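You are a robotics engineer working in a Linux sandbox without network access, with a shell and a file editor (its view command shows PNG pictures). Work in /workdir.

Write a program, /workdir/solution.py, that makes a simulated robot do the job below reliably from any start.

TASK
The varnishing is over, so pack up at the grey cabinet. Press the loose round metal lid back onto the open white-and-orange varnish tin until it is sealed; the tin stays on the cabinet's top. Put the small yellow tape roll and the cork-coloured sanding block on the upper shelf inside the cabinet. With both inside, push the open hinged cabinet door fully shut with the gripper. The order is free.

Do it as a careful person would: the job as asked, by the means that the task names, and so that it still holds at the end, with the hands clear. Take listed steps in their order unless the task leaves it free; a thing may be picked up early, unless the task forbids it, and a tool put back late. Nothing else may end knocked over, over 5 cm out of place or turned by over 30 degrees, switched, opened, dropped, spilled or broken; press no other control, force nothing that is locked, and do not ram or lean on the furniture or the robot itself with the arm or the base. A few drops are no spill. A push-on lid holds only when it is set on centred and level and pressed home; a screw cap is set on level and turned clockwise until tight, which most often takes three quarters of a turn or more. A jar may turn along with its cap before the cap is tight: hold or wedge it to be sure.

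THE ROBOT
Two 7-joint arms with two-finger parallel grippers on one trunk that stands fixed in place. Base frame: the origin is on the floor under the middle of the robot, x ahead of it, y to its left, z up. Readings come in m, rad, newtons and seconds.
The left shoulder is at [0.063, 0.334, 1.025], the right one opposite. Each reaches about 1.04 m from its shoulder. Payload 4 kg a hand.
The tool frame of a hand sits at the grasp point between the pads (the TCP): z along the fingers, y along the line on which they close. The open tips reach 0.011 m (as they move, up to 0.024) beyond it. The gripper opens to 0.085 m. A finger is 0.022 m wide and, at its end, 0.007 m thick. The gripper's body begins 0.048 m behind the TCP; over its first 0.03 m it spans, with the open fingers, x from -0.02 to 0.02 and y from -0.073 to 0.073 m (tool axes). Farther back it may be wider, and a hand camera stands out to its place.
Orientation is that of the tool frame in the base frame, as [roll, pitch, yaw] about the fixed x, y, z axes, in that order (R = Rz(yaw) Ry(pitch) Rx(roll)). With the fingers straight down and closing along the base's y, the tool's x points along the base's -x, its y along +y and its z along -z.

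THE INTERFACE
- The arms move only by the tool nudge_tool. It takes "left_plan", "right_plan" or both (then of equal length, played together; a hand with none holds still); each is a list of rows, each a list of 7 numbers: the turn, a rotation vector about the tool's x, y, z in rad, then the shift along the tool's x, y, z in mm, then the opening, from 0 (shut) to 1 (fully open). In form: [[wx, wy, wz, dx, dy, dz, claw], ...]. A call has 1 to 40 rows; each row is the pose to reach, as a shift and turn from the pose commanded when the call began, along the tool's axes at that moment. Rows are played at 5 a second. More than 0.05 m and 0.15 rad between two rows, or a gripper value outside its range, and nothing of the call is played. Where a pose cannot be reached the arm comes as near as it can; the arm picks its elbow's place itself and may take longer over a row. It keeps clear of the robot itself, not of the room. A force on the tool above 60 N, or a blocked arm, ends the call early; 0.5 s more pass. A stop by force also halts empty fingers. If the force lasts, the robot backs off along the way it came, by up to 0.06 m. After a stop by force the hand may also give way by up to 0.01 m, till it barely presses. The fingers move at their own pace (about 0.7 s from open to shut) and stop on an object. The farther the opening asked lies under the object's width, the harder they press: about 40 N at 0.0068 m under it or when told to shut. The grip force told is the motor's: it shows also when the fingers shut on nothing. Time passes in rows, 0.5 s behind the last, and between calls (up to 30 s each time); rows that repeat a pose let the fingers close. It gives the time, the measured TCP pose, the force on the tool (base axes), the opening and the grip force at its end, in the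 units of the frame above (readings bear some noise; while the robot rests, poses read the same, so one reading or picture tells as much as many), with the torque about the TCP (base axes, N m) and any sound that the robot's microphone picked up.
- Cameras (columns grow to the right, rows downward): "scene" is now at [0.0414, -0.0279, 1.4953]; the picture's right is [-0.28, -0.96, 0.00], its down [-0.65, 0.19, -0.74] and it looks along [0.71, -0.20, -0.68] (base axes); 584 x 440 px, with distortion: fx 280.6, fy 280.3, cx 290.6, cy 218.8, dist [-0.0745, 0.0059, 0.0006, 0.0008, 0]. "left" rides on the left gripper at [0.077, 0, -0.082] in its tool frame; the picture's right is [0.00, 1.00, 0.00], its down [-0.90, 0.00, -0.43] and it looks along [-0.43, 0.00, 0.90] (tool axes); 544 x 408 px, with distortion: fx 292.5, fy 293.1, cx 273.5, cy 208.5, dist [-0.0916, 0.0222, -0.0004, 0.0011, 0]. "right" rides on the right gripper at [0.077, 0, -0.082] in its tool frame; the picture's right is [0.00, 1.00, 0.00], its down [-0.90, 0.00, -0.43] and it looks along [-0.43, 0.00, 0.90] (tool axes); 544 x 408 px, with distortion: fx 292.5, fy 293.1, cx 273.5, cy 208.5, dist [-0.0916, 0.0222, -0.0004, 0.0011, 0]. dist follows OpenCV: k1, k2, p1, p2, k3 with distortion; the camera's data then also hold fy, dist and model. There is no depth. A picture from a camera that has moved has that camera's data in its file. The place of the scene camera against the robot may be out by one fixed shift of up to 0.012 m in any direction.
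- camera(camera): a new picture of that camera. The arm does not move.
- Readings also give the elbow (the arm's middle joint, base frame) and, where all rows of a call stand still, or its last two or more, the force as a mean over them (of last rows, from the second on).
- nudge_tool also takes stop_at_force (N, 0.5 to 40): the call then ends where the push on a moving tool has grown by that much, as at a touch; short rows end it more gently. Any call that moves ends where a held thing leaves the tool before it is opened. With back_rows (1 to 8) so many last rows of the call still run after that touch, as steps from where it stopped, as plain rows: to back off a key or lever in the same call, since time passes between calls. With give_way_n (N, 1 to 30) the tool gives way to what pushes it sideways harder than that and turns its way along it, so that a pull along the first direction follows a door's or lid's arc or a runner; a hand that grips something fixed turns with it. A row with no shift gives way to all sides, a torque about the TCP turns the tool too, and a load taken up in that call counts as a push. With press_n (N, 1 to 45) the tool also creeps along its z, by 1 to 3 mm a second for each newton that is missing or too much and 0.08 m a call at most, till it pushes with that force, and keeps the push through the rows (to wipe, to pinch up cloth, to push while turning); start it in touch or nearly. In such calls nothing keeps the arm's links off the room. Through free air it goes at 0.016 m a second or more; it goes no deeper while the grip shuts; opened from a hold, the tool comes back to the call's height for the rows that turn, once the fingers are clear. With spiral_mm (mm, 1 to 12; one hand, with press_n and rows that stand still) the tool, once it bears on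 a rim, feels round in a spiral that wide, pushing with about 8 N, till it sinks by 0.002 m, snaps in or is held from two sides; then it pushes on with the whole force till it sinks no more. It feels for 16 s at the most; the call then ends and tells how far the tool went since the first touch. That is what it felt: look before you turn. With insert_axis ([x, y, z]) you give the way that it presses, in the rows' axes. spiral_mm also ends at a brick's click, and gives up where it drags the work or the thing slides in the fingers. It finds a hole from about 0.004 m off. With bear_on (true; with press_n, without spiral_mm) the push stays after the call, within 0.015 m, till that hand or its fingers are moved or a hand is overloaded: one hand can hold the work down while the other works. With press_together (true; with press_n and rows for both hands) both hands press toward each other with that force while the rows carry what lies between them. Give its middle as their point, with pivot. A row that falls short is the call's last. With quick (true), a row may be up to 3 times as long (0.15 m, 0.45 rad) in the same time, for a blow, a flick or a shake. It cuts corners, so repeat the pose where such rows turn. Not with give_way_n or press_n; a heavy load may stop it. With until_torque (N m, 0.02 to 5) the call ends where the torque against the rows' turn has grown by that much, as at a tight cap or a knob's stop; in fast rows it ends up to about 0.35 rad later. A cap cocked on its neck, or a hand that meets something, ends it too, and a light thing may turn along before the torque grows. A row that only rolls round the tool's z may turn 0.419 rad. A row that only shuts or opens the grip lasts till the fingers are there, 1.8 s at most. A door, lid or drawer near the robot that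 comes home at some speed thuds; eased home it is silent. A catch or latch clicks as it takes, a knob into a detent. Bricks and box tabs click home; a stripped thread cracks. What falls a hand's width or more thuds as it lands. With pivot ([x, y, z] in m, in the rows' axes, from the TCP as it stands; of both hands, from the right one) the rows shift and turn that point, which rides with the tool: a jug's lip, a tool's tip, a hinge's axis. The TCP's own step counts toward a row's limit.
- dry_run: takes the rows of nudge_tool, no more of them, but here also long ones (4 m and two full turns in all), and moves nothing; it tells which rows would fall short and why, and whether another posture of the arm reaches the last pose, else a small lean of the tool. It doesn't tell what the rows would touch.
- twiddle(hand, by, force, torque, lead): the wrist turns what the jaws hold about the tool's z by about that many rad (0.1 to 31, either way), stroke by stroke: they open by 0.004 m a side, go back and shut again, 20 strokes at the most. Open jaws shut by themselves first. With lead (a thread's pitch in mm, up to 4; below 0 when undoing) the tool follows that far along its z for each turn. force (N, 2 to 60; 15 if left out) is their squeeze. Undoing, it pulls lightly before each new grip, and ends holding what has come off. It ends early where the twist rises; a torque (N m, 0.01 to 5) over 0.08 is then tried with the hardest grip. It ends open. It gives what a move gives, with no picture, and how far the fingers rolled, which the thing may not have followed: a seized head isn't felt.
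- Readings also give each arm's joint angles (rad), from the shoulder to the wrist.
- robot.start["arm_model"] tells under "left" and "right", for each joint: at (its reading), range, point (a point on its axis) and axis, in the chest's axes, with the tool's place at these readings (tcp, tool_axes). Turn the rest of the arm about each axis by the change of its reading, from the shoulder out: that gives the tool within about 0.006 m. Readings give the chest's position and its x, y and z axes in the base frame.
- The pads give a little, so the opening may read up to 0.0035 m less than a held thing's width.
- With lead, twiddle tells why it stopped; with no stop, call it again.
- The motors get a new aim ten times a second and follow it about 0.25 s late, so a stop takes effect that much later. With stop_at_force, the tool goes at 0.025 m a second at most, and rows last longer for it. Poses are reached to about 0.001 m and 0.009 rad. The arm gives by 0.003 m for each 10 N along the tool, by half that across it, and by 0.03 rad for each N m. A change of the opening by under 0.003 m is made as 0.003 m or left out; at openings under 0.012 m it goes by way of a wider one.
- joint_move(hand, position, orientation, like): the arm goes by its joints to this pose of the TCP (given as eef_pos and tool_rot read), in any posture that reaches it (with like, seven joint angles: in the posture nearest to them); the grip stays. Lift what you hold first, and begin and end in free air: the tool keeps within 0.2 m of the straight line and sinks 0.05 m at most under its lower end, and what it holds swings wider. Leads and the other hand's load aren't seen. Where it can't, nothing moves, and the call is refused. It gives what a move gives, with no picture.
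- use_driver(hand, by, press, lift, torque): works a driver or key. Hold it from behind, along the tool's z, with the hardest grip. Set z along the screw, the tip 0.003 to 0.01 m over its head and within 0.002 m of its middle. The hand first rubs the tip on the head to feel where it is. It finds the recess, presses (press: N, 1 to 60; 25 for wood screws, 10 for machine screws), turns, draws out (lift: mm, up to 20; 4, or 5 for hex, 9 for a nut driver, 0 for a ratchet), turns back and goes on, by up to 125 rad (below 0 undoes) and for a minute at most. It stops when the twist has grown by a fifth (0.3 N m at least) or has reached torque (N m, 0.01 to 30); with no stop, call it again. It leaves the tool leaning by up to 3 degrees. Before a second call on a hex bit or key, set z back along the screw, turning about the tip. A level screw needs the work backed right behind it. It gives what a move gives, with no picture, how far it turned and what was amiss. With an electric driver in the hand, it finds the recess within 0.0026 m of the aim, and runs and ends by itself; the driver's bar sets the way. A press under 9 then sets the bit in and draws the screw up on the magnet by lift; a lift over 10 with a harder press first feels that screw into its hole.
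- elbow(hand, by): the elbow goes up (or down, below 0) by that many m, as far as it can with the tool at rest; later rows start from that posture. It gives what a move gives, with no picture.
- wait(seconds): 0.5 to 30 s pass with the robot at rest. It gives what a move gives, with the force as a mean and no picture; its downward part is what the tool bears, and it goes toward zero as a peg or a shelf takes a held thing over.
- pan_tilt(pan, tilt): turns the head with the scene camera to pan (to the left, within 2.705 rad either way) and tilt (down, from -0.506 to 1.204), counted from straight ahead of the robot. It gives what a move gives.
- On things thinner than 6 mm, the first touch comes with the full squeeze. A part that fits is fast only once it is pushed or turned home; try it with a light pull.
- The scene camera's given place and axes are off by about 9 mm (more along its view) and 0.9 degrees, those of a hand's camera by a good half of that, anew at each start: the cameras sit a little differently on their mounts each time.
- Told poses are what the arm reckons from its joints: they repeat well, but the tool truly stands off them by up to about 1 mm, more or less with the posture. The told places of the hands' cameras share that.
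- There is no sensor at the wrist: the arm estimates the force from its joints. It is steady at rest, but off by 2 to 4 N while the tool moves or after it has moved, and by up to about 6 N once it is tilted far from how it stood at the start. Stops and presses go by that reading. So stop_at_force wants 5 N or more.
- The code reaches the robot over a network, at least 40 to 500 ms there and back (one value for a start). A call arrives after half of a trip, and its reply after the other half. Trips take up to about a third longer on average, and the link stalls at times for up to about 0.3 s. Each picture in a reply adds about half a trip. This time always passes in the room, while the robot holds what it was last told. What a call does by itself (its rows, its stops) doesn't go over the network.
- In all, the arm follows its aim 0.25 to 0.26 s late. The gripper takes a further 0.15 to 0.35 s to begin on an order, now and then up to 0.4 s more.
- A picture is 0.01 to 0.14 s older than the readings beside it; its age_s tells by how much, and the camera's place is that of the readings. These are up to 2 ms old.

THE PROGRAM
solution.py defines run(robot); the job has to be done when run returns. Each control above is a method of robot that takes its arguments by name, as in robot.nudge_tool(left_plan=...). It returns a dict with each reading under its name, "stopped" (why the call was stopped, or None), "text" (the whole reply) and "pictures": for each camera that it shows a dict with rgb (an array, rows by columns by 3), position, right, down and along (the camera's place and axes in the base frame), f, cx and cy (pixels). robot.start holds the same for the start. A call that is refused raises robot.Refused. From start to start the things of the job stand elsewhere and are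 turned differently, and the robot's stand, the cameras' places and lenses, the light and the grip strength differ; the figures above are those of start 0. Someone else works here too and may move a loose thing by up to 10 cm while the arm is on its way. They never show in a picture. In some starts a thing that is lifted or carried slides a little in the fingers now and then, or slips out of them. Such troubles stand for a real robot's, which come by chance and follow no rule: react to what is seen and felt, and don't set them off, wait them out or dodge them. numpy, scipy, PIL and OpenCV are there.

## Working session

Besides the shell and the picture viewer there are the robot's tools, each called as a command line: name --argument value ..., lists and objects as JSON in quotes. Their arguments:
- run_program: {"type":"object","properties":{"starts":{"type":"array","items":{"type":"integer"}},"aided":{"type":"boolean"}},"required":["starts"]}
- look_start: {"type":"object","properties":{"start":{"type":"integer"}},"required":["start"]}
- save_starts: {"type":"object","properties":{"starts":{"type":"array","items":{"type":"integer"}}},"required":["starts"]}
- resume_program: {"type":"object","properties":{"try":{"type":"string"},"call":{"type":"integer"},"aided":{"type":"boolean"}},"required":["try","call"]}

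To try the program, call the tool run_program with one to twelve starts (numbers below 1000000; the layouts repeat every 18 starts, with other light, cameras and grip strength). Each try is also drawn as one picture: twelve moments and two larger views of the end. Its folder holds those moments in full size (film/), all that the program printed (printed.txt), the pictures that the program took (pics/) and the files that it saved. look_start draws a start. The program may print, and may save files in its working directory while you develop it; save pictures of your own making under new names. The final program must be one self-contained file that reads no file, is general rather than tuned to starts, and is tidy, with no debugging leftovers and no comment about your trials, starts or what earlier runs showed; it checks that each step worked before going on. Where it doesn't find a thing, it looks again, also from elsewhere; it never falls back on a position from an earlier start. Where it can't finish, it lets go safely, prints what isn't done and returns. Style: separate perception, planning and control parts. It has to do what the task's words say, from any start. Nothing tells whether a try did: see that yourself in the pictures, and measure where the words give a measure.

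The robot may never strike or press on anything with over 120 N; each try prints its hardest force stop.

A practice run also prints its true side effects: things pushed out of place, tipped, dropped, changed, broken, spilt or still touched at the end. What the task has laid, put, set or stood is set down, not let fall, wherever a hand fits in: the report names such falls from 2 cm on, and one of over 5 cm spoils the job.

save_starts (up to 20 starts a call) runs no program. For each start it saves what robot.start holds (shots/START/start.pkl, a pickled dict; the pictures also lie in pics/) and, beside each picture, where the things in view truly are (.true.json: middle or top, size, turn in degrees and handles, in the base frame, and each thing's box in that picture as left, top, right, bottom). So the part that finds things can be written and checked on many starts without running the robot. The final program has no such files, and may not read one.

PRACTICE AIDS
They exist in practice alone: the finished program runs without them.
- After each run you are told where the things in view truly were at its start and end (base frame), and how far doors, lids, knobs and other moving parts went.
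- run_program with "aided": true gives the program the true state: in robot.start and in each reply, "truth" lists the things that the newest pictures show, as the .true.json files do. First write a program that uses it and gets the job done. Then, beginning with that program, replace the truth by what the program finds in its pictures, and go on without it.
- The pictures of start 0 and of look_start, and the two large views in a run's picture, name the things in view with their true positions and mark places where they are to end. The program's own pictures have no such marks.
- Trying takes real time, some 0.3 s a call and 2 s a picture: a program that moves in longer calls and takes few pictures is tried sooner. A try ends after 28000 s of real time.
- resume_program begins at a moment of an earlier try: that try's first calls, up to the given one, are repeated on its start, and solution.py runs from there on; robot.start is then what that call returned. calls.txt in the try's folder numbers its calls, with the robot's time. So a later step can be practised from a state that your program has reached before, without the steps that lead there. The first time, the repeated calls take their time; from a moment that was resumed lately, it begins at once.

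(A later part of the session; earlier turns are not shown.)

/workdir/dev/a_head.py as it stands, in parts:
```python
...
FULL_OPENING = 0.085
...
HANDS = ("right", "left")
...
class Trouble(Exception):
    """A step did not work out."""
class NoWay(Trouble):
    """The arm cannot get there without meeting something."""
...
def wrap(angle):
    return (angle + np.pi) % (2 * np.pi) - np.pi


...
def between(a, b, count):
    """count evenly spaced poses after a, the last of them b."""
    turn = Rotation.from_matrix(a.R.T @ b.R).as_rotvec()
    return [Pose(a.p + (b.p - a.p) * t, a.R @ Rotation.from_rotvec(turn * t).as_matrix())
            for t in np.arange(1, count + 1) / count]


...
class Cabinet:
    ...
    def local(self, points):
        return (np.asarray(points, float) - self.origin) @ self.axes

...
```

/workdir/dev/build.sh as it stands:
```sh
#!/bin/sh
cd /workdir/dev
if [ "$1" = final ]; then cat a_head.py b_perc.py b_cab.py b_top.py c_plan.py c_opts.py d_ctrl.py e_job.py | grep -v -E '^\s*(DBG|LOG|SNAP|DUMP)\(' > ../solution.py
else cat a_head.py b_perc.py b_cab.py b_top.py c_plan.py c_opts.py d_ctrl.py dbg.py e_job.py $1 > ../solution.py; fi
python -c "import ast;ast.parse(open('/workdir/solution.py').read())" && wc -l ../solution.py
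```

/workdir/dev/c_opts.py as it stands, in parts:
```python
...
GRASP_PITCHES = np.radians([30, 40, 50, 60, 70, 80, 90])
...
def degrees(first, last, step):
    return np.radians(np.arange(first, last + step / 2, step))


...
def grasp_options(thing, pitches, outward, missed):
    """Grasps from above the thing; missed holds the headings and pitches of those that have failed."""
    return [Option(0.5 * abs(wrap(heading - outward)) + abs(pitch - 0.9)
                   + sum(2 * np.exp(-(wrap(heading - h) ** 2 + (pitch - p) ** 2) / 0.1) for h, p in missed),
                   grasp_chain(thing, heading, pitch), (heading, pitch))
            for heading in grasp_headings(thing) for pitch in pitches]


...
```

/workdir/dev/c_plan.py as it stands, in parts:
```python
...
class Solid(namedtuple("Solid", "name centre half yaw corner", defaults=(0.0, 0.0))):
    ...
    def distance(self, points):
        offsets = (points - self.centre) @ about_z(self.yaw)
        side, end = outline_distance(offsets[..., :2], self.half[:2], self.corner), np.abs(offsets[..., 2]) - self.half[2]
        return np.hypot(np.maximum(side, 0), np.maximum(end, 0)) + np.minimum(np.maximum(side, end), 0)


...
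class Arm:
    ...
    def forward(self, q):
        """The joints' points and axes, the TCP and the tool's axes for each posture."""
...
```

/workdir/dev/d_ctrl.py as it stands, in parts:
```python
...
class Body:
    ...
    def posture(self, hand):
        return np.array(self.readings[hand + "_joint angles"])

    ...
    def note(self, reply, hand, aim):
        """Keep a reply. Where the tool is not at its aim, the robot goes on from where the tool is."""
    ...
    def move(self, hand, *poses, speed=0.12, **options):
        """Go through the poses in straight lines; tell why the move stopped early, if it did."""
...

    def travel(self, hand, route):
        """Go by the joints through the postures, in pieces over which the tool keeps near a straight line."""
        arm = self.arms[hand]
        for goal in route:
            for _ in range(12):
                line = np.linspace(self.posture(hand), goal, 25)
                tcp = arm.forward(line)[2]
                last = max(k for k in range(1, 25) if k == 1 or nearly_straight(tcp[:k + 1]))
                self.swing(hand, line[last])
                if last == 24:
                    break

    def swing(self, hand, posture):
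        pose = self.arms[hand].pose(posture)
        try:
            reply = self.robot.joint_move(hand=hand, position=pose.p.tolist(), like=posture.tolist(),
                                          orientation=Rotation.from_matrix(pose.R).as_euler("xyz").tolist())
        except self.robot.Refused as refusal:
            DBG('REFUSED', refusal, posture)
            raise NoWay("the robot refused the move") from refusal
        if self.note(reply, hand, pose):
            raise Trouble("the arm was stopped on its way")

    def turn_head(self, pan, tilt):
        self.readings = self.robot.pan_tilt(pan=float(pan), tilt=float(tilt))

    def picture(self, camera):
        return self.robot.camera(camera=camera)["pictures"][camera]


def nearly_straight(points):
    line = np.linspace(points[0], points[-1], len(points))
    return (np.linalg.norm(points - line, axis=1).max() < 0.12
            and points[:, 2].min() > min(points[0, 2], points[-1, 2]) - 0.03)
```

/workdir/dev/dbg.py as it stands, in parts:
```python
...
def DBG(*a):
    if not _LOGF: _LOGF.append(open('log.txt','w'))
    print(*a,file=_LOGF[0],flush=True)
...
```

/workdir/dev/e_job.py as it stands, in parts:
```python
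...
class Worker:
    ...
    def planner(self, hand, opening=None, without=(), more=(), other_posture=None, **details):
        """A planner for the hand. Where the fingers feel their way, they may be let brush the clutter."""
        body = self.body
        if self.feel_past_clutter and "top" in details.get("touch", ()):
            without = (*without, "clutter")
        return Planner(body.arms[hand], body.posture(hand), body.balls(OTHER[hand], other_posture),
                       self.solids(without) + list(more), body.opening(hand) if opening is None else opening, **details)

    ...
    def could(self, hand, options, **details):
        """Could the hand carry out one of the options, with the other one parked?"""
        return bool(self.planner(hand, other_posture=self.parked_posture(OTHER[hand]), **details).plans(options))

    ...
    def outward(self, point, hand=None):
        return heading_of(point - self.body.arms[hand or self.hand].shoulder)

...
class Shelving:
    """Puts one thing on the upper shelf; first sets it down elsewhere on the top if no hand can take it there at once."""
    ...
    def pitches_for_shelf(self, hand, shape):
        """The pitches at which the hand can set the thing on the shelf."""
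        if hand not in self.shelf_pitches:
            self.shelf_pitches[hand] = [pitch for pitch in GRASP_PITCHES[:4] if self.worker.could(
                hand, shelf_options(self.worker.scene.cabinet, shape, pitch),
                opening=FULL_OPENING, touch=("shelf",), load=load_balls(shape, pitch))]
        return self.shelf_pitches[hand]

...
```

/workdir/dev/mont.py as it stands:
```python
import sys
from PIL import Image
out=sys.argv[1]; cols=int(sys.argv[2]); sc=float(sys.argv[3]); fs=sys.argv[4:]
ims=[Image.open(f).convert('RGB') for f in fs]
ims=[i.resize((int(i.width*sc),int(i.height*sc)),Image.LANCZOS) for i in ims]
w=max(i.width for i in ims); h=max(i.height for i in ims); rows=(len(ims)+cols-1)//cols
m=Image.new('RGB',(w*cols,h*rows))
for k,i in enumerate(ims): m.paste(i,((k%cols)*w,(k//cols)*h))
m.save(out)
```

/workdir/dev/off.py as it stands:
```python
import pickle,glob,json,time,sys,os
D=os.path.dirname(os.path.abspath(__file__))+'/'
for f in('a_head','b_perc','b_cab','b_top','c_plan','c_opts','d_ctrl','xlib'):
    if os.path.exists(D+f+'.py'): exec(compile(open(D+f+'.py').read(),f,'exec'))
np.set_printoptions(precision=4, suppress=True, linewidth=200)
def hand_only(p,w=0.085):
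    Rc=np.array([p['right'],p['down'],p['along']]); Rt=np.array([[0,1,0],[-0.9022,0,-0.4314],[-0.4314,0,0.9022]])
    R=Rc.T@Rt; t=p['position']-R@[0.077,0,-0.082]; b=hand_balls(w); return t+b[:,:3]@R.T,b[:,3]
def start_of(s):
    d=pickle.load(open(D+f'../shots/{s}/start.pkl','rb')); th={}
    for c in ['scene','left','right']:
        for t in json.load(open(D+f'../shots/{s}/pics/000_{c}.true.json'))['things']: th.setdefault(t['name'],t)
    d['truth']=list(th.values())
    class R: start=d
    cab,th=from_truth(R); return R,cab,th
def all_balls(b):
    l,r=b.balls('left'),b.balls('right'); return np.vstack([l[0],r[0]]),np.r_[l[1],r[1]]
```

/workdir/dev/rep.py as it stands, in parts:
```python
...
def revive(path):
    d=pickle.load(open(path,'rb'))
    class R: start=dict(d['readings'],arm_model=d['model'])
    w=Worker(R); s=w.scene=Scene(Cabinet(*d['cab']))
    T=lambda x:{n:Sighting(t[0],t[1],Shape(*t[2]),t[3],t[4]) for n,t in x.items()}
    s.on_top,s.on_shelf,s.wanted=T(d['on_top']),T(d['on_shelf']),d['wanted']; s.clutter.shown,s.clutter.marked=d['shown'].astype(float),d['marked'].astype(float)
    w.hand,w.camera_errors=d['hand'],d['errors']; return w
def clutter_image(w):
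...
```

resume_program --try "013_start3" --call 40

```text
start 3: the program ran to its end; ended at 190 s after 38 calls; force stops 0; side effects: sanding block is still touched; picture: runs/014_start3/film.png
truly, at the start (base frame, m): wood varnish tin middle [0.73, -0.431, 0.958], turned -126.0 degrees; insulating tape middle [0.929, -0.306, 0.909], turned 1.0 degrees; top grey cabinet shelf top [0.835, -0.35, 0.482], turned -90.0 degrees; sanding block middle [0.682, -0.083, 0.915], turned -172.0 degrees; right grey cabinet door middle [0.425, -0.721, 0.47], turned to 100.0 degrees (shut 0.0, open 105.0); lid middle [0.66, -0.201, 0.902], turned -90.0 degrees
truly, at the end (base frame, m): wood varnish tin middle [0.73, -0.431, 0.958], turned -126.0 degrees; insulating tape middle [0.929, -0.306, 0.909], turned 1.0 degrees; sanding block middle [0.384, -0.203, 0.912], turned -175.0 degrees; right grey cabinet door middle [0.425, -0.721, 0.47], turned to 100.0 degrees (shut 0.0, open 105.0); lid middle [0.66, -0.201, 0.902], turned -90.0 degrees
truly, parts that move: right grey cabinet door turns from 0 (shut) to 105 (open) degrees: 100 at the start, 100 to 100 on the way, 100 at the end; left grey cabinet door turns from 0 (shut) to 105 (open) degrees: 0 at the start, 0 to 0 on the way, 0 at the end
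q0 [-0.164  0.113 -0.972  2.349  0.965  0.634 -1.424] [ 0.377  -0.1985  0.9418]
direct False
0.125 True [ 0.3791 -0.2061  0.906 ] [ 0.38 -0.02 -0.93] off [-0.  0. -0. -0.  0.  0.  0.] 139.0
0.25 True [ 0.385  -0.2144  0.8747] [ 0.29  0.05 -0.95] off [ 0.01 -0.    0.01  0.   -0.01 -0.01  0.02] 140.5
0.375 True [ 0.3956 -0.2273  0.846 ] [ 0.25  0.11 -0.96] off [ 0.02 -0.01  0.04 -0.   -0.07 -0.01  0.07] 142.1
0.5 True [ 0.4098 -0.2483  0.8181] [ 0.23  0.15 -0.96] off [-0.02  0.01 -0.02  0.    0.06 -0.   -0.06] 143.6
0.625 True [ 0.4249 -0.2799  0.7899] [ 0.25  0.15 -0.96] off [ 0.01  0.    0.01 -0.    0.03  0.   -0.03] 145.2
0.75 True [ 0.4373 -0.3237  0.7612] [ 0.28  0.12 -0.95] off [-0.01  0.   -0.01 -0.   -0.03  0.01  0.04] 146.7
0.875 True [ 0.4432 -0.3796  0.7336] [ 0.31  0.05 -0.95] off [-0.01  0.   -0.01  0.   -0.02 -0.    0.02] 148.3
1.0 True [ 0.4395 -0.4462  0.7099] [ 0.32 -0.06 -0.94] off [-0.    0.    0.    0.    0.   -0.01 -0.  ] 149.7
back direct False
back [ 0.05 -0.01  0.05  0.   -0.   -0.01  0.  ]
direct False
0.125 True [ 0.3966 -0.2078  0.9111] [ 0.41 -0.01 -0.91] off [ 0.04 -0.01  0.05 -0.   -0.02 -0.01  0.02] 166.1
0.25 True [ 0.4159 -0.2215  0.8811] [ 0.35  0.06 -0.94] off [ 0.04 -0.01  0.04 -0.   -0.04 -0.01  0.03] 167.6
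0.375 True [ 0.4341 -0.2402  0.8512] [ 0.31  0.13 -0.94] off [ 0.02 -0.01  0.03  0.   -0.04 -0.01  0.04] 169.1
0.5 True [ 0.4498 -0.2643  0.8206] [ 0.29  0.19 -0.94] off [-0.01  0.   -0.01  0.    0.02  0.   -0.01] 170.5
0.625 True [ 0.4615 -0.2936  0.7889] [ 0.29  0.24 -0.93] off [-0.    0.   -0.   -0.    0.08  0.   -0.08] 171.9
0.75 True [ 0.4675 -0.3273  0.7558] [ 0.31  0.28 -0.91] off [-0.01  0.01 -0.02 -0.   -0.04  0.01  0.04] 173.6
0.875 True [ 0.4665 -0.364   0.7214] [ 0.34  0.3  -0.89] off [ 0.01 -0.    0.01  0.   -0.02 -0.01  0.01] 175.2
1.0 True [ 0.4572 -0.4021  0.6861] [ 0.37  0.3  -0.88] off [-0.01  0.   -0.   -0.    0.02 -0.   -0.01] 176.7
back direct False
back [ 0.05 -0.01  0.05  0.   -0.01 -0.01  0.01]
```

```bash
cd /workdir/dev && python - <<'EOF'
import re
s=open('d_ctrl.py').read()
a=s.index('    def travel(self'); b=s.index('    def turn_head')
s=s[:a]+'''    def travel(self, hand, route):
        """Go by the joints through the postures, in pieces that the robot accepts and that keep the tool near a straight line."""
        route = list(route)
        for _ in range(40):
            line = np.linspace(self.posture(hand), route[0], 25)
            tcp = self.arms[hand].forward(line)[2]
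            last = max(k for k in range(1, 25) if k == 1 or nearly_straight(tcp[:k + 1]))
            while not self.swing(hand, line[last]):
                last //= 2
                if last == 0:
                    raise NoWay("the robot refused the move")
            if last == 24:
                route.pop(0)
            if not route:
                return
        raise NoWay("the arm did not come to the end of its route")

    def swing(self, hand, posture):
        """Go by the joints to a posture; tell whether the robot accepted the move."""
        pose = self.arms[hand].pose(posture)
        try:
            reply = self.robot.joint_move(hand=hand, position=pose.p.tolist(), like=posture.tolist(),
                                          orientation=Rotation.from_matrix(pose.R).as_euler("xyz").tolist())
        except self.robot.Refused:
            DBG('REFUSED', posture)
            return False
        if self.note(reply, hand, pose):
            raise Trouble("the arm was stopped on its way")
        return True

'''+s[b:]
open('d_ctrl.py','w').write(s)
EOF
./build.sh
cat > t22.py <<'EOF'
from rep import *
ims=[]
for f,name in [a.split(':') for a in sys.argv[1:]]:
    w=revive(f'../runs/{f}.pkl'); ims.append(clutter_image(w)); t=w.scene.on_top[name]
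    print(f,name,w.hand,{n:(np.round(w.scene.cabinet.local(x.place)[:2],3),round(np.degrees(x.yaw-w.scene.cabinet.yaw)),round(x.doubt,4)) for n,x in w.scene.on_top.items()})
    sh=Shelving(w,name)
    for h in HANDS: print('  shelf pitches',h,np.degrees(sh.pitches_for_shelf(h,t.shape)))
    for past in(False,True):
        w.feel_past_clutter=past
        for h in HANDS:
            print('  past',past,h,[int(w.could(h,grasp_options(t,[p],w.outward(t.place,h),[]),opening=FULL_OPENING,without=(name,),touch=('top',))) for p in GRASP_PITCHES])
    w.feel_past_clutter=False
    pl=w.planner('right',FULL_OPENING,(name,),touch=('top',))
    rows=[]
    for o in grasp_options(t,GRASP_PITCHES,0,[]):
        g={}
        for po in between(o.poses[0],o.poses[1],4):
            m=po.p+pl.in_hand[:,:3]@po.R.T
            for s in pl.solids: g[s.name]=min(g.get(s.name,9),(s.distance(m)-pl.in_hand[:,3])[8 if s.name=='top' else 0:].min())
        rows.append((min(g.values()),np.round(np.degrees([wrap(o.note[0]-w.scene.cabinet.yaw),o.note[1]])),{k:round(v*1000) for k,v in g.items() if v<0.01}))
    for r in sorted(rows,key=lambda r:-r[0])[:8]: print('     ',r[1],r[2])
while len(ims)%2: ims.append(ims[0]*0)
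cv2.imwrite('/tmp/a.png',np.vstack([np.hstack(ims[i:i+2]) for i in range(0,len(ims),2)]))
EOF
grep -h -E 'Trouble|NoWay|=====|DUMP' ../runs/013_start{3,0,7}/log.txt | grep -v raise | cut -c1-100; python t22.py 013_start3/dump1:tape 013_start0/dump1:tape 013_start0/dump2:block 013_start7/dump1:tape
```

```text
1856 ../solution.py
===== Shelving tape
<run_path>.NoWay: neither hand can take it
DUMP 1 
===== Shelving block
===== Sealing 
===== Shelving tape
===== Shutting 
<run_path>.NoWay: no way to reach it
DUMP 2 
===== Shutting 
DUMP 3 end
===== Shelving tape
<run_path>.NoWay: neither hand can take it
DUMP 1 
===== Shelving block
<run_path>.NoWay: neither hand can take it
DUMP 2 
===== Sealing 
===== Shelving tape
===== Shelving block
<run_path>.NoWay: neither hand can take it
DUMP 3 
===== Shelving block
===== Shutting 
DUMP 4 end
===== Shelving tape
<run_path>.NoWay: neither hand can take it
DUMP 1 
===== Shelving block
===== Sealing 
===== Shelving tape
===== Shutting 
DUMP 2 end
013_start3/dump1 tape right {'tin': (array([ 0.13 , -0.084]), 48, np.float64(0.0031)), 'tape': (array([0.332, 0.042]), 50, np.float64(0.002)), 'lid': (array([0.062, 0.147]), -173, np.float64(0.003)), 'block': (array([0.085, 0.265]), -172, np.float64(0.0029))}
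  shelf pitches right [30. 40. 50. 60.]
  shelf pitches left []
  past False right [0, 0, 0, 0, 0, 0, 0]
  past False left [0, 0, 0, 0, 0, 0, 0]
  past True right [1, 1, 1, 0, 0, 0, 0]
  past True left [0, 0, 0, 0, 0, 0, 0]
      [40. 80.] {'clutter': -1}
      [-150.   90.] {'clutter': -1}
      [30. 90.] {'clutter': -1}
      [-30.  60.] {'clutter': -2}
      [-160.   80.] {'clutter': -2}
      [-50.  90.] {'clutter': -4}
      [130.  90.] {'clutter': -4}
      [-140.   90.] {'clutter': -5}
013_start0/dump1 tape right {'tin': (array([ 0.076, -0.083]), 98, np.float64(0.0048)), 'lid': (array([0.062, 0.041]), 73, np.float64(0.0024)), 'block': (array([0.079, 0.287]), -143, np.float64(0.0037)), 'tape': (array([ 0.274, -0.056]), 95, np.float64(0.0019))}
  shelf pitches right [30. 40. 50. 60.]
  shelf pitches left [30. 40. 50.]
  past False right [0, 0, 0, 0, 0, 0, 0]
  past False left [0, 0, 0, 0, 0, 0, 0]
  past True right [1, 1, 0, 0, 0, 0, 0]
  past True left [1, 1, 0, 0, 0, 0, 0]
      [90. 90.] {}
      [80. 80.] {}
      [90. 80.] {}
      [100.  80.] {}
      [110.  80.] {}
      [120.  80.] {'clutter': 9}
      [80. 90.] {'clutter': 9}
      [-30.  80.] {'clutter': 8}
013_start0/dump2 block right {'tin': (array([ 0.076, -0.083]), 98, np.float64(0.0048)), 'lid': (array([0.062, 0.041]), 73, np.float64(0.0024)), 'block': (array([0.078, 0.287]), -143, np.float64(0.0021)), 'tape': (array([ 0.274, -0.056]), 95, np.float64(0.0019))}
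  shelf pitches right [30. 40. 50.]
  shelf pitches left [30. 40. 50.]
  past False right [0, 0, 0, 0, 0, 0, 0]
  past False left [0, 0, 0, 0, 0, 0, 0]
  past True right [1, 1, 0, 0, 0, 0, 0]
  past True left [1, 1, 1, 1, 1, 1, 1]
      [37. 60.] {'clutter': -4}
      [37. 40.] {'clutter': -5}
      [37. 50.] {'clutter': -5}
      [37. 70.] {'clutter': -6}
      [37. 30.] {'clutter': -7}
      [37. 80.] {'clutter': -11}
      [-143.   30.] {'clutter': -12}
      [-143.   40.] {'clutter': -13}
013_start7/dump1 tape right {'tin': (array([ 0.135, -0.146]), -204, np.float64(0.0025)), 'lid': (array([0.062, 0.053]), -180, np.float64(0.003)), 'tape': (array([ 0.363, -0.031]), -203, np.float64(0.0021)), 'block': (array([0.096, 0.173]), -194, np.float64(0.0035))}
  shelf pitches right [30. 40. 50. 60.]
  shelf pitches left [30. 40. 50. 60.]
  past False right [0, 0, 0, 0, 0, 0, 0]
  past False left [0, 0, 0, 0, 0, 0, 0]
  past True right [1, 1, 0, 0, 0, 0, 0]
  past True left [1, 1, 1, 1, 1, 1, 1]
      [25. 60.] {'clutter': -10}
      [ 5. 40.] {'clutter': -12}
      [ 5. 30.] {'clutter': -12, 'tin': 0}
      [15. 50.] {'clutter': -12}
      [ 5. 50.] {'clutter': -12}
      [ 5. 60.] {'clutter': -12}
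      [15. 60.] {'clutter': -12}
      [35. 50.] {'clutter': -13}
```

View /tmp/a.png

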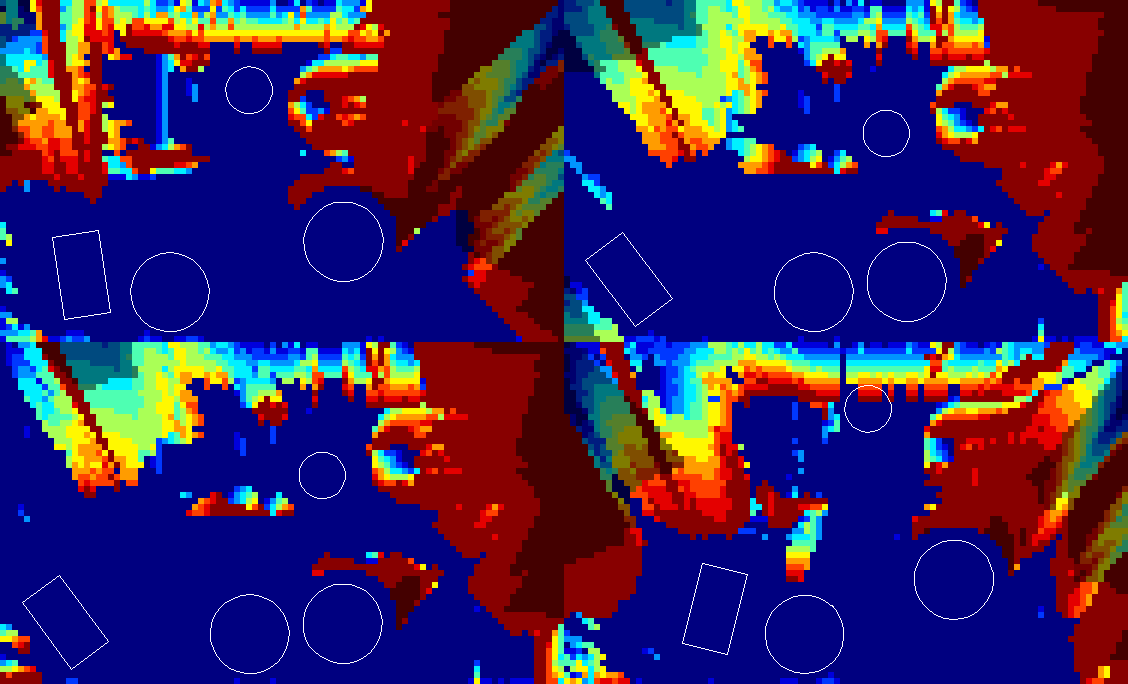

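```bash
cd /workdir/runs && ls 013_start3/pics | head -50; sed -n 1,60p 013_start3/log.txt | cut -c1-200
```

```text
000_left.json
000_left.png
000_right.json
000_right.png
000_scene.json
000_scene.png
006_right.json
006_right.png
008_right.json
008_right.png
011_right.json
011_right.png
013_right.json
013_right.png
016_right.json
016_right.png
019_right.json
019_right.png
022_right.json
022_right.png
024_right.json
024_right.png
027_right.json
027_right.png
029_right.json
029_right.png
032_right.json
032_right.png
037_right.json
037_right.png
041_right.json
041_right.png
045_right.json
045_right.png
048_right.json
048_right.png
070_right.json
070_right.png
073_right.json
073_right.png
078_right.json
078_right.png
080_right.json
080_right.png
082_right.json
082_right.png
093_right.json
093_right.png
097_right.json
097_right.png
cabinet [ 0.5974 -0.3424  0.    ] [ 0.4047 98.9325] 0.23931316
start tin(0.726 -0.426 157 s0.91 d50) tape(0.930 -0.303 165 s0.87 d52) lid(0.669 -0.202 156 s0.94 d19) block(0.692 -0.081 -172 s0.89 d19)
===== Shelving tape
plan 108 180 1.32 None [-0.4353 -0.3626  0.509   1.8614  0.1737  1.5996  1.9683] route 1
   . l 10.8 swing<reach<park<work_with [0.2974 0.4767 1.1575] err [-0.2 -0.1  0. ] 0.003 F [2.4, -1.3, -1.9] w 0.0853 0.0 
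   . l 12.9 swing<reach<park<work_with [0.12   0.5201 1.1198] err [-0.   0.1 -0.2] 0.003 F [2.1, -0.3, -0.8] w 0.0853 0.1 
plan 111 156 2.59 None [ 1.8041 -0.7021  0.7643  2.1547  1.1632  1.136  -1.1433] route 1
   . r 19.4 swing<reach<calibrate_on<cal [ 0.4544 -0.2487  1.1225] err [-0.1 -0.  -0.2] 0.001 F [-1.2, -0.9, 0.3] w 0.0853 0.2 
   . r 22.9 go<calibrate_on<calibrate [ 0.5105 -0.1103  1.0378] err [-0.4 -0.4 -0.1] 0.001 F [-1.1, -1.2, 1.9] w 0.0853 0.1 
   . r 26.9 go<calibrate_on<calibrate [ 0.564  -0.3509  1.0379] err [0.1 0.2 0. ] 0.003 F [-0.1, 0.7, 0.8] w 0.0853 0.0 
   . r 31.3 go<calibrate_on<calibrate [ 0.5369 -0.2304  1.0377] err [-0.5  0.1 -0.2] 0.006 F [-1.4, -1.2, -0.6] w 0.0853 0.1 
   . r 34.2 go<calibrate_on<calibrate [ 0.4546 -0.2489  1.1226] err [ 0.1 -0.2 -0.1] 0.002 F [-0.6, 1.0, 0.0] w 0.0853 0.2 
calibration 5 [-0.0014  0.0004 -0.0019  0.002  -0.0008 -0.0065] [ 0.6592 -0.201   0.9035] 0.3053817801617811
plan 264 322 1.15 None [ 1.0983 -0.6005  0.8935  2.1039  0.9519  1.0588 -0.9597] route 1
   . r 40.6 swing<reach<face<measure_cab [ 0.4112 -0.5035  1.0882] err [-0.4 -0.   0.2] 0.003 F [-0.4, 1.4, 0.2] w 0.0853 0.1 
cabinet [ 0.5974 -0.3485  0.    ] [  0.126  100.0895] 0.67250514
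study None None tin(0.726 -0.426 157 s0.91 d50) tape(0.930 -0.303 165 s0.87 d52) lid(0.660 -0.200 -165 s0.94 d16) block(0.692 -0.081 -172 s0.89 d19)
study None None tin(0.728 -0.431 164 s0.95 d6) tape(0.929 -0.305 136 s0.89 d14) lid(0.659 -0.201 -180 s0.96 d4) block(0.682 -0.083 -171 s0.89 d5)
study None None tin(0.728 -0.431 164 s0.95 d6) tape(0.929 -0.305 136 s0.89 d14) lid(0.659 -0.201 -173 s0.95 d3) block(0.682 -0.083 -172 s0.93 d3)
study None None tin(0.727 -0.432 49 s0.87 d3) tape(0.929 -0.305 136 s0.89 d14) lid(0.659 -0.201 -173 s0.95 d3) block(0.682 -0.083 -172 s0.93 d3)
study None None tin(0.727 -0.432 49 s0.87 d3) tape(0.930 -0.306 163 s0.88 d12) lid(0.659 -0.201 -173 s0.95 d3) block(0.682 -0.083 -172 s0.93 d3)
study None None tin(0.727 -0.432 49 s0.87 d3) tape(0.929 -0.305 165 s0.84 d12) lid(0.659 -0.201 -173 s0.95 d3) block(0.682 -0.083 -172 s0.93 d3)
plan 260 438 1.18 None [ 2.6674 -1.1022  1.82    0.7188  0.9548  1.1683  0.214 ] route 1
   . r 57.9 swing<reach<face<find [ 0.8563 -0.3395  1.0333] err [-0.3 -0.3 -0.4] 0.001 F [-0.4, 0.2, 0.9] w 0.0853 0.0 
study tape (array([ 0.9294, -0.3059,  0.9   ]), np.float64(0.89), np.float64(0.002)) tin(0.727 -0.432 49 s0.87 d3) tape(0.929 -0.306 176 s0.89 d2) lid(0.659 -0.201 -173 s0.95 d3) block(0.682 -0.083 -1
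plan 260 421 1.48 None [ 2.7063 -1.009   1.9487  0.8944  1.0554  1.0659 -0.2532] route 1
   . r 62.0 swing<reach<face<find [ 0.8499 -0.3185  1.0341] err [-0.2  0.   0.4] 0.004 F [0.3, 0.3, 1.3] w 0.0853 0.1 
study tape (array([ 0.9292, -0.3063,  0.9   ]), np.float64(0.89), np.float64(0.002)) tin(0.727 -0.432 49 s0.87 d3) tape(0.929 -0.306 144 s0.89 d2) lid(0.659 -0.201 -173 s0.95 d3) block(0.682 -0.083 -1
plan 260 427 1.7 None [ 2.6621 -1.098   1.813   0.7448  0.9799  1.1584  0.1663] route 1
   . r 70.3 swing<reach<face<find [ 0.8559 -0.3378  1.0335] err [ 0.4  0.5 -0.2] 0.003 F [1.1, 0.7, 0.2] w 0.0853 0.0 
study tape (array([ 0.9295, -0.3063,  0.9   ]), np.float64(0.9), np.float64(0.002)) tin(0.727 -0.432 49 s0.87 d3) tape(0.930 -0.306 -175 s0.90 d2) lid(0.659 -0.201 -173 s0.95 d3) block(0.682 -0.083 -1
plan 262 405 2.68 None [ 2.8268 -0.9622  2.0854  0.8975  1.1216  1.0868 -0.59  ] route 1
   . r 75.2 swing<reach<face<find [ 0.8497 -0.3001  1.0336] err [ 0.2 -0.3 -0.1] 0.007 F [0.1, 0.3, -1.4] w 0.0853 0.0 
study tape (array([ 0.929, -0.306,  0.9  ]), np.float64(0.9), np.float64(0.002)) tin(0.727 -0.432 49 s0.87 d3) tape(0.929 -0.306 50 s0.90 d2) lid(0.659 -0.201 -173 s0.95 d3) block(0.682 -0.083 -172 s0
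TROUBLE Traceback (most recent call last):
  File "solution.py", line 1841, in run
    task.run()
    ~~~~~~~~^^
  File "solution.py", line 1697, in run
    self.fetch()
    ~~~~~~~~~~^^
  File "solution.py", line 1704, in fetch
    hand, pitches, direct = self.choose_grasp()
                            ~~~~~~~~~~~~~~~~~^^
  File "solution.py", line 1739, in choose_grasp
    raise NoWay("neither hand can take it")
<run_path>.NoWay: neither hand can take it

DUMP 1 
===== Shelving block
plan 264 388 0.63 None [ 2.4652 -0.8304  1.6194  1.6113  0.9089  0.9008 -0.1349] route 1
   . r 80.5 swing<reach<face<find [ 0.6257 -0.1396  1.0451] err [0.1 0.  0.4] 0.001 F [1.1, -0.5, 0.9] w 0.0853 0.1 
study block (array([ 0.6812, -0.0847,  0.9   ]), np.float64(0.95), np.float64(0.002)) tin(0.727 -0.432 49 s0.87 d3) tape(0.929 -0.306 50 s0.90 d2) lid(0.660 -0.202 154 s0.97 d3) block(0.681 -0.085 -17
plan 264 311 1.16 None [ 0.9054  0.3769  0.4332  1.608   0.2473  0.6743 -0.7105] route 1
   . r 86.5 swing<reach<face<find [ 0.5577 -0.1049  1.2436] err [-0.1  0.4 -0.5] 0.006 F [-0.3, -0.6, 1.2] w 0.0853 0.1 
   . r 88.8 swing<reach<face<find [ 0.6012 -0.0831  1.0446] err [ 0.3  0.3 -0.1] 0.003 F [0.4, -0.2, 0.5] w 0.0853 0.1 
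study block (array([ 0.681 , -0.0827,  0.9   ]), np.float64(0.96), np.float64(0.002)) tin(0.727 -0.432 49 s0.87 d3) tape(0.929 -0.306 50 s0.90 d2) lid(0.660 -0.201 134 s0.99 d3) block(0.681 -0.083 -17
plan 264 357 1.16 None [-0.1315  0.7224 -0.5738  0.9603  0.0007  1.3017  1.012 ] route 2
   . r 99.4 swing<reach<face<find [ 0.6467 -0.2029  1.0298] err [ 0.  -0.7  0.5] 0.001 F [0.0, 1.2, 0.2] w 0.0853 0.0 
   . r 102.5 swing<reach<face<find [ 0.6641 -0.1401  1.0571] err [-0.3 -0.7  0.2] 0.002 F [0.0, 0.7, 1.4] w 0.0853 0.0 
```

```bash
cd /workdir/runs && python ../dev/mont.py /tmp/a.png 3 1.0 013_start3/pics/{006,008,011,013,019,027}_right.png 013_start0/pics/{006,008,019}_right.png 2>&1; ls 013_start0/pics/*.png | head -14; ls 013_start7/pics/*.png | head -14
```

```text
Traceback (most recent call last):
  File "/workdir/runs/../dev/mont.py", line 4, in <module>
    ims=[Image.open(f).convert('RGB') for f in fs]
         ~~~~~~~~~~^^^
FileNotFoundError: [Errno 2] No such file or directory: '013_start0/pics/008_right.png'
013_start0/pics/000_left.png
013_start0/pics/000_right.png
013_start0/pics/000_scene.png
013_start0/pics/006_right.png
013_start0/pics/009_right.png
013_start0/pics/011_right.png
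013_start0/pics/014_right.png
013_start0/pics/016_right.png
013_start0/pics/020_right.png
013_start0/pics/023_right.png
013_start0/pics/025_right.png
013_start0/pics/029_right.png
013_start0/pics/033_right.png
013_start0/pics/037_right.png
013_start7/pics/000_left.png
013_start7/pics/000_right.png
013_start7/pics/000_scene.png
013_start7/pics/005_right.png
013_start7/pics/007_right.png
013_start7/pics/010_right.png
013_start7/pics/012_right.png
013_start7/pics/015_right.png
013_start7/pics/018_right.png
013_start7/pics/022_right.png
013_start7/pics/026_right.png
013_start7/pics/030_right.png
013_start7/pics/034_right.png
013_start7/pics/038_right.png
```

View /tmp/a.png

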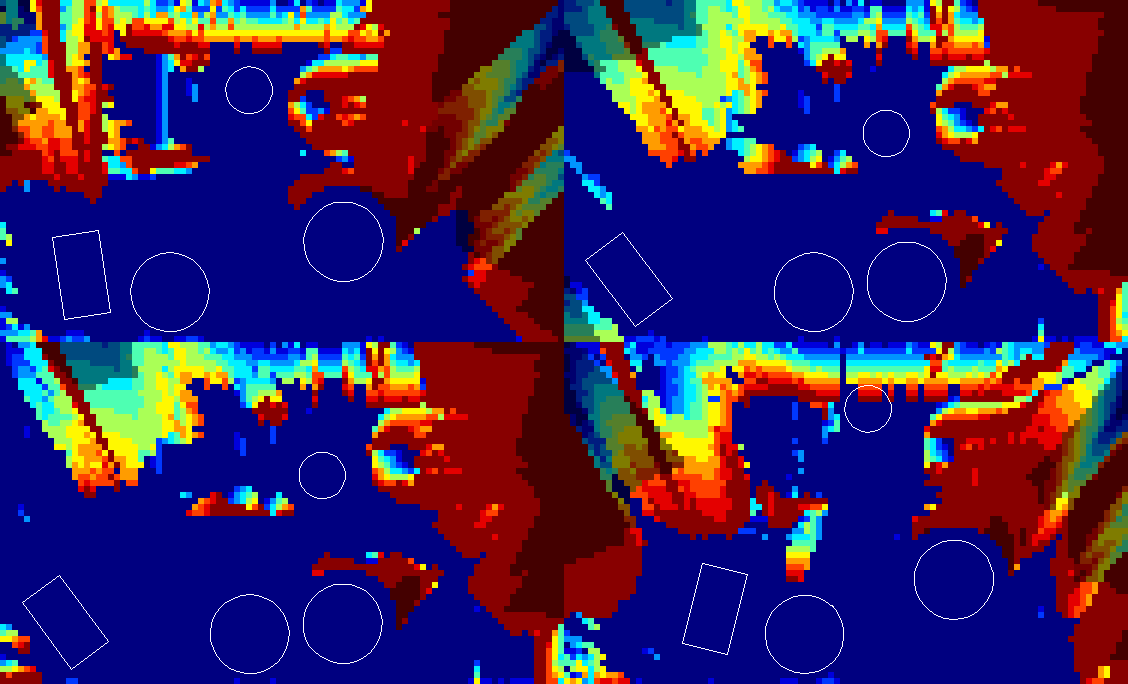

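```bash
cd /workdir/runs && python ../dev/mont.py /tmp/b.png 3 1.0 013_start3/pics/{006,008,019}_right.png 013_start0/pics/{006,023,029}_right.png 013_start7/pics/{005,018,026}_right.png
```

```text
(no output)
```

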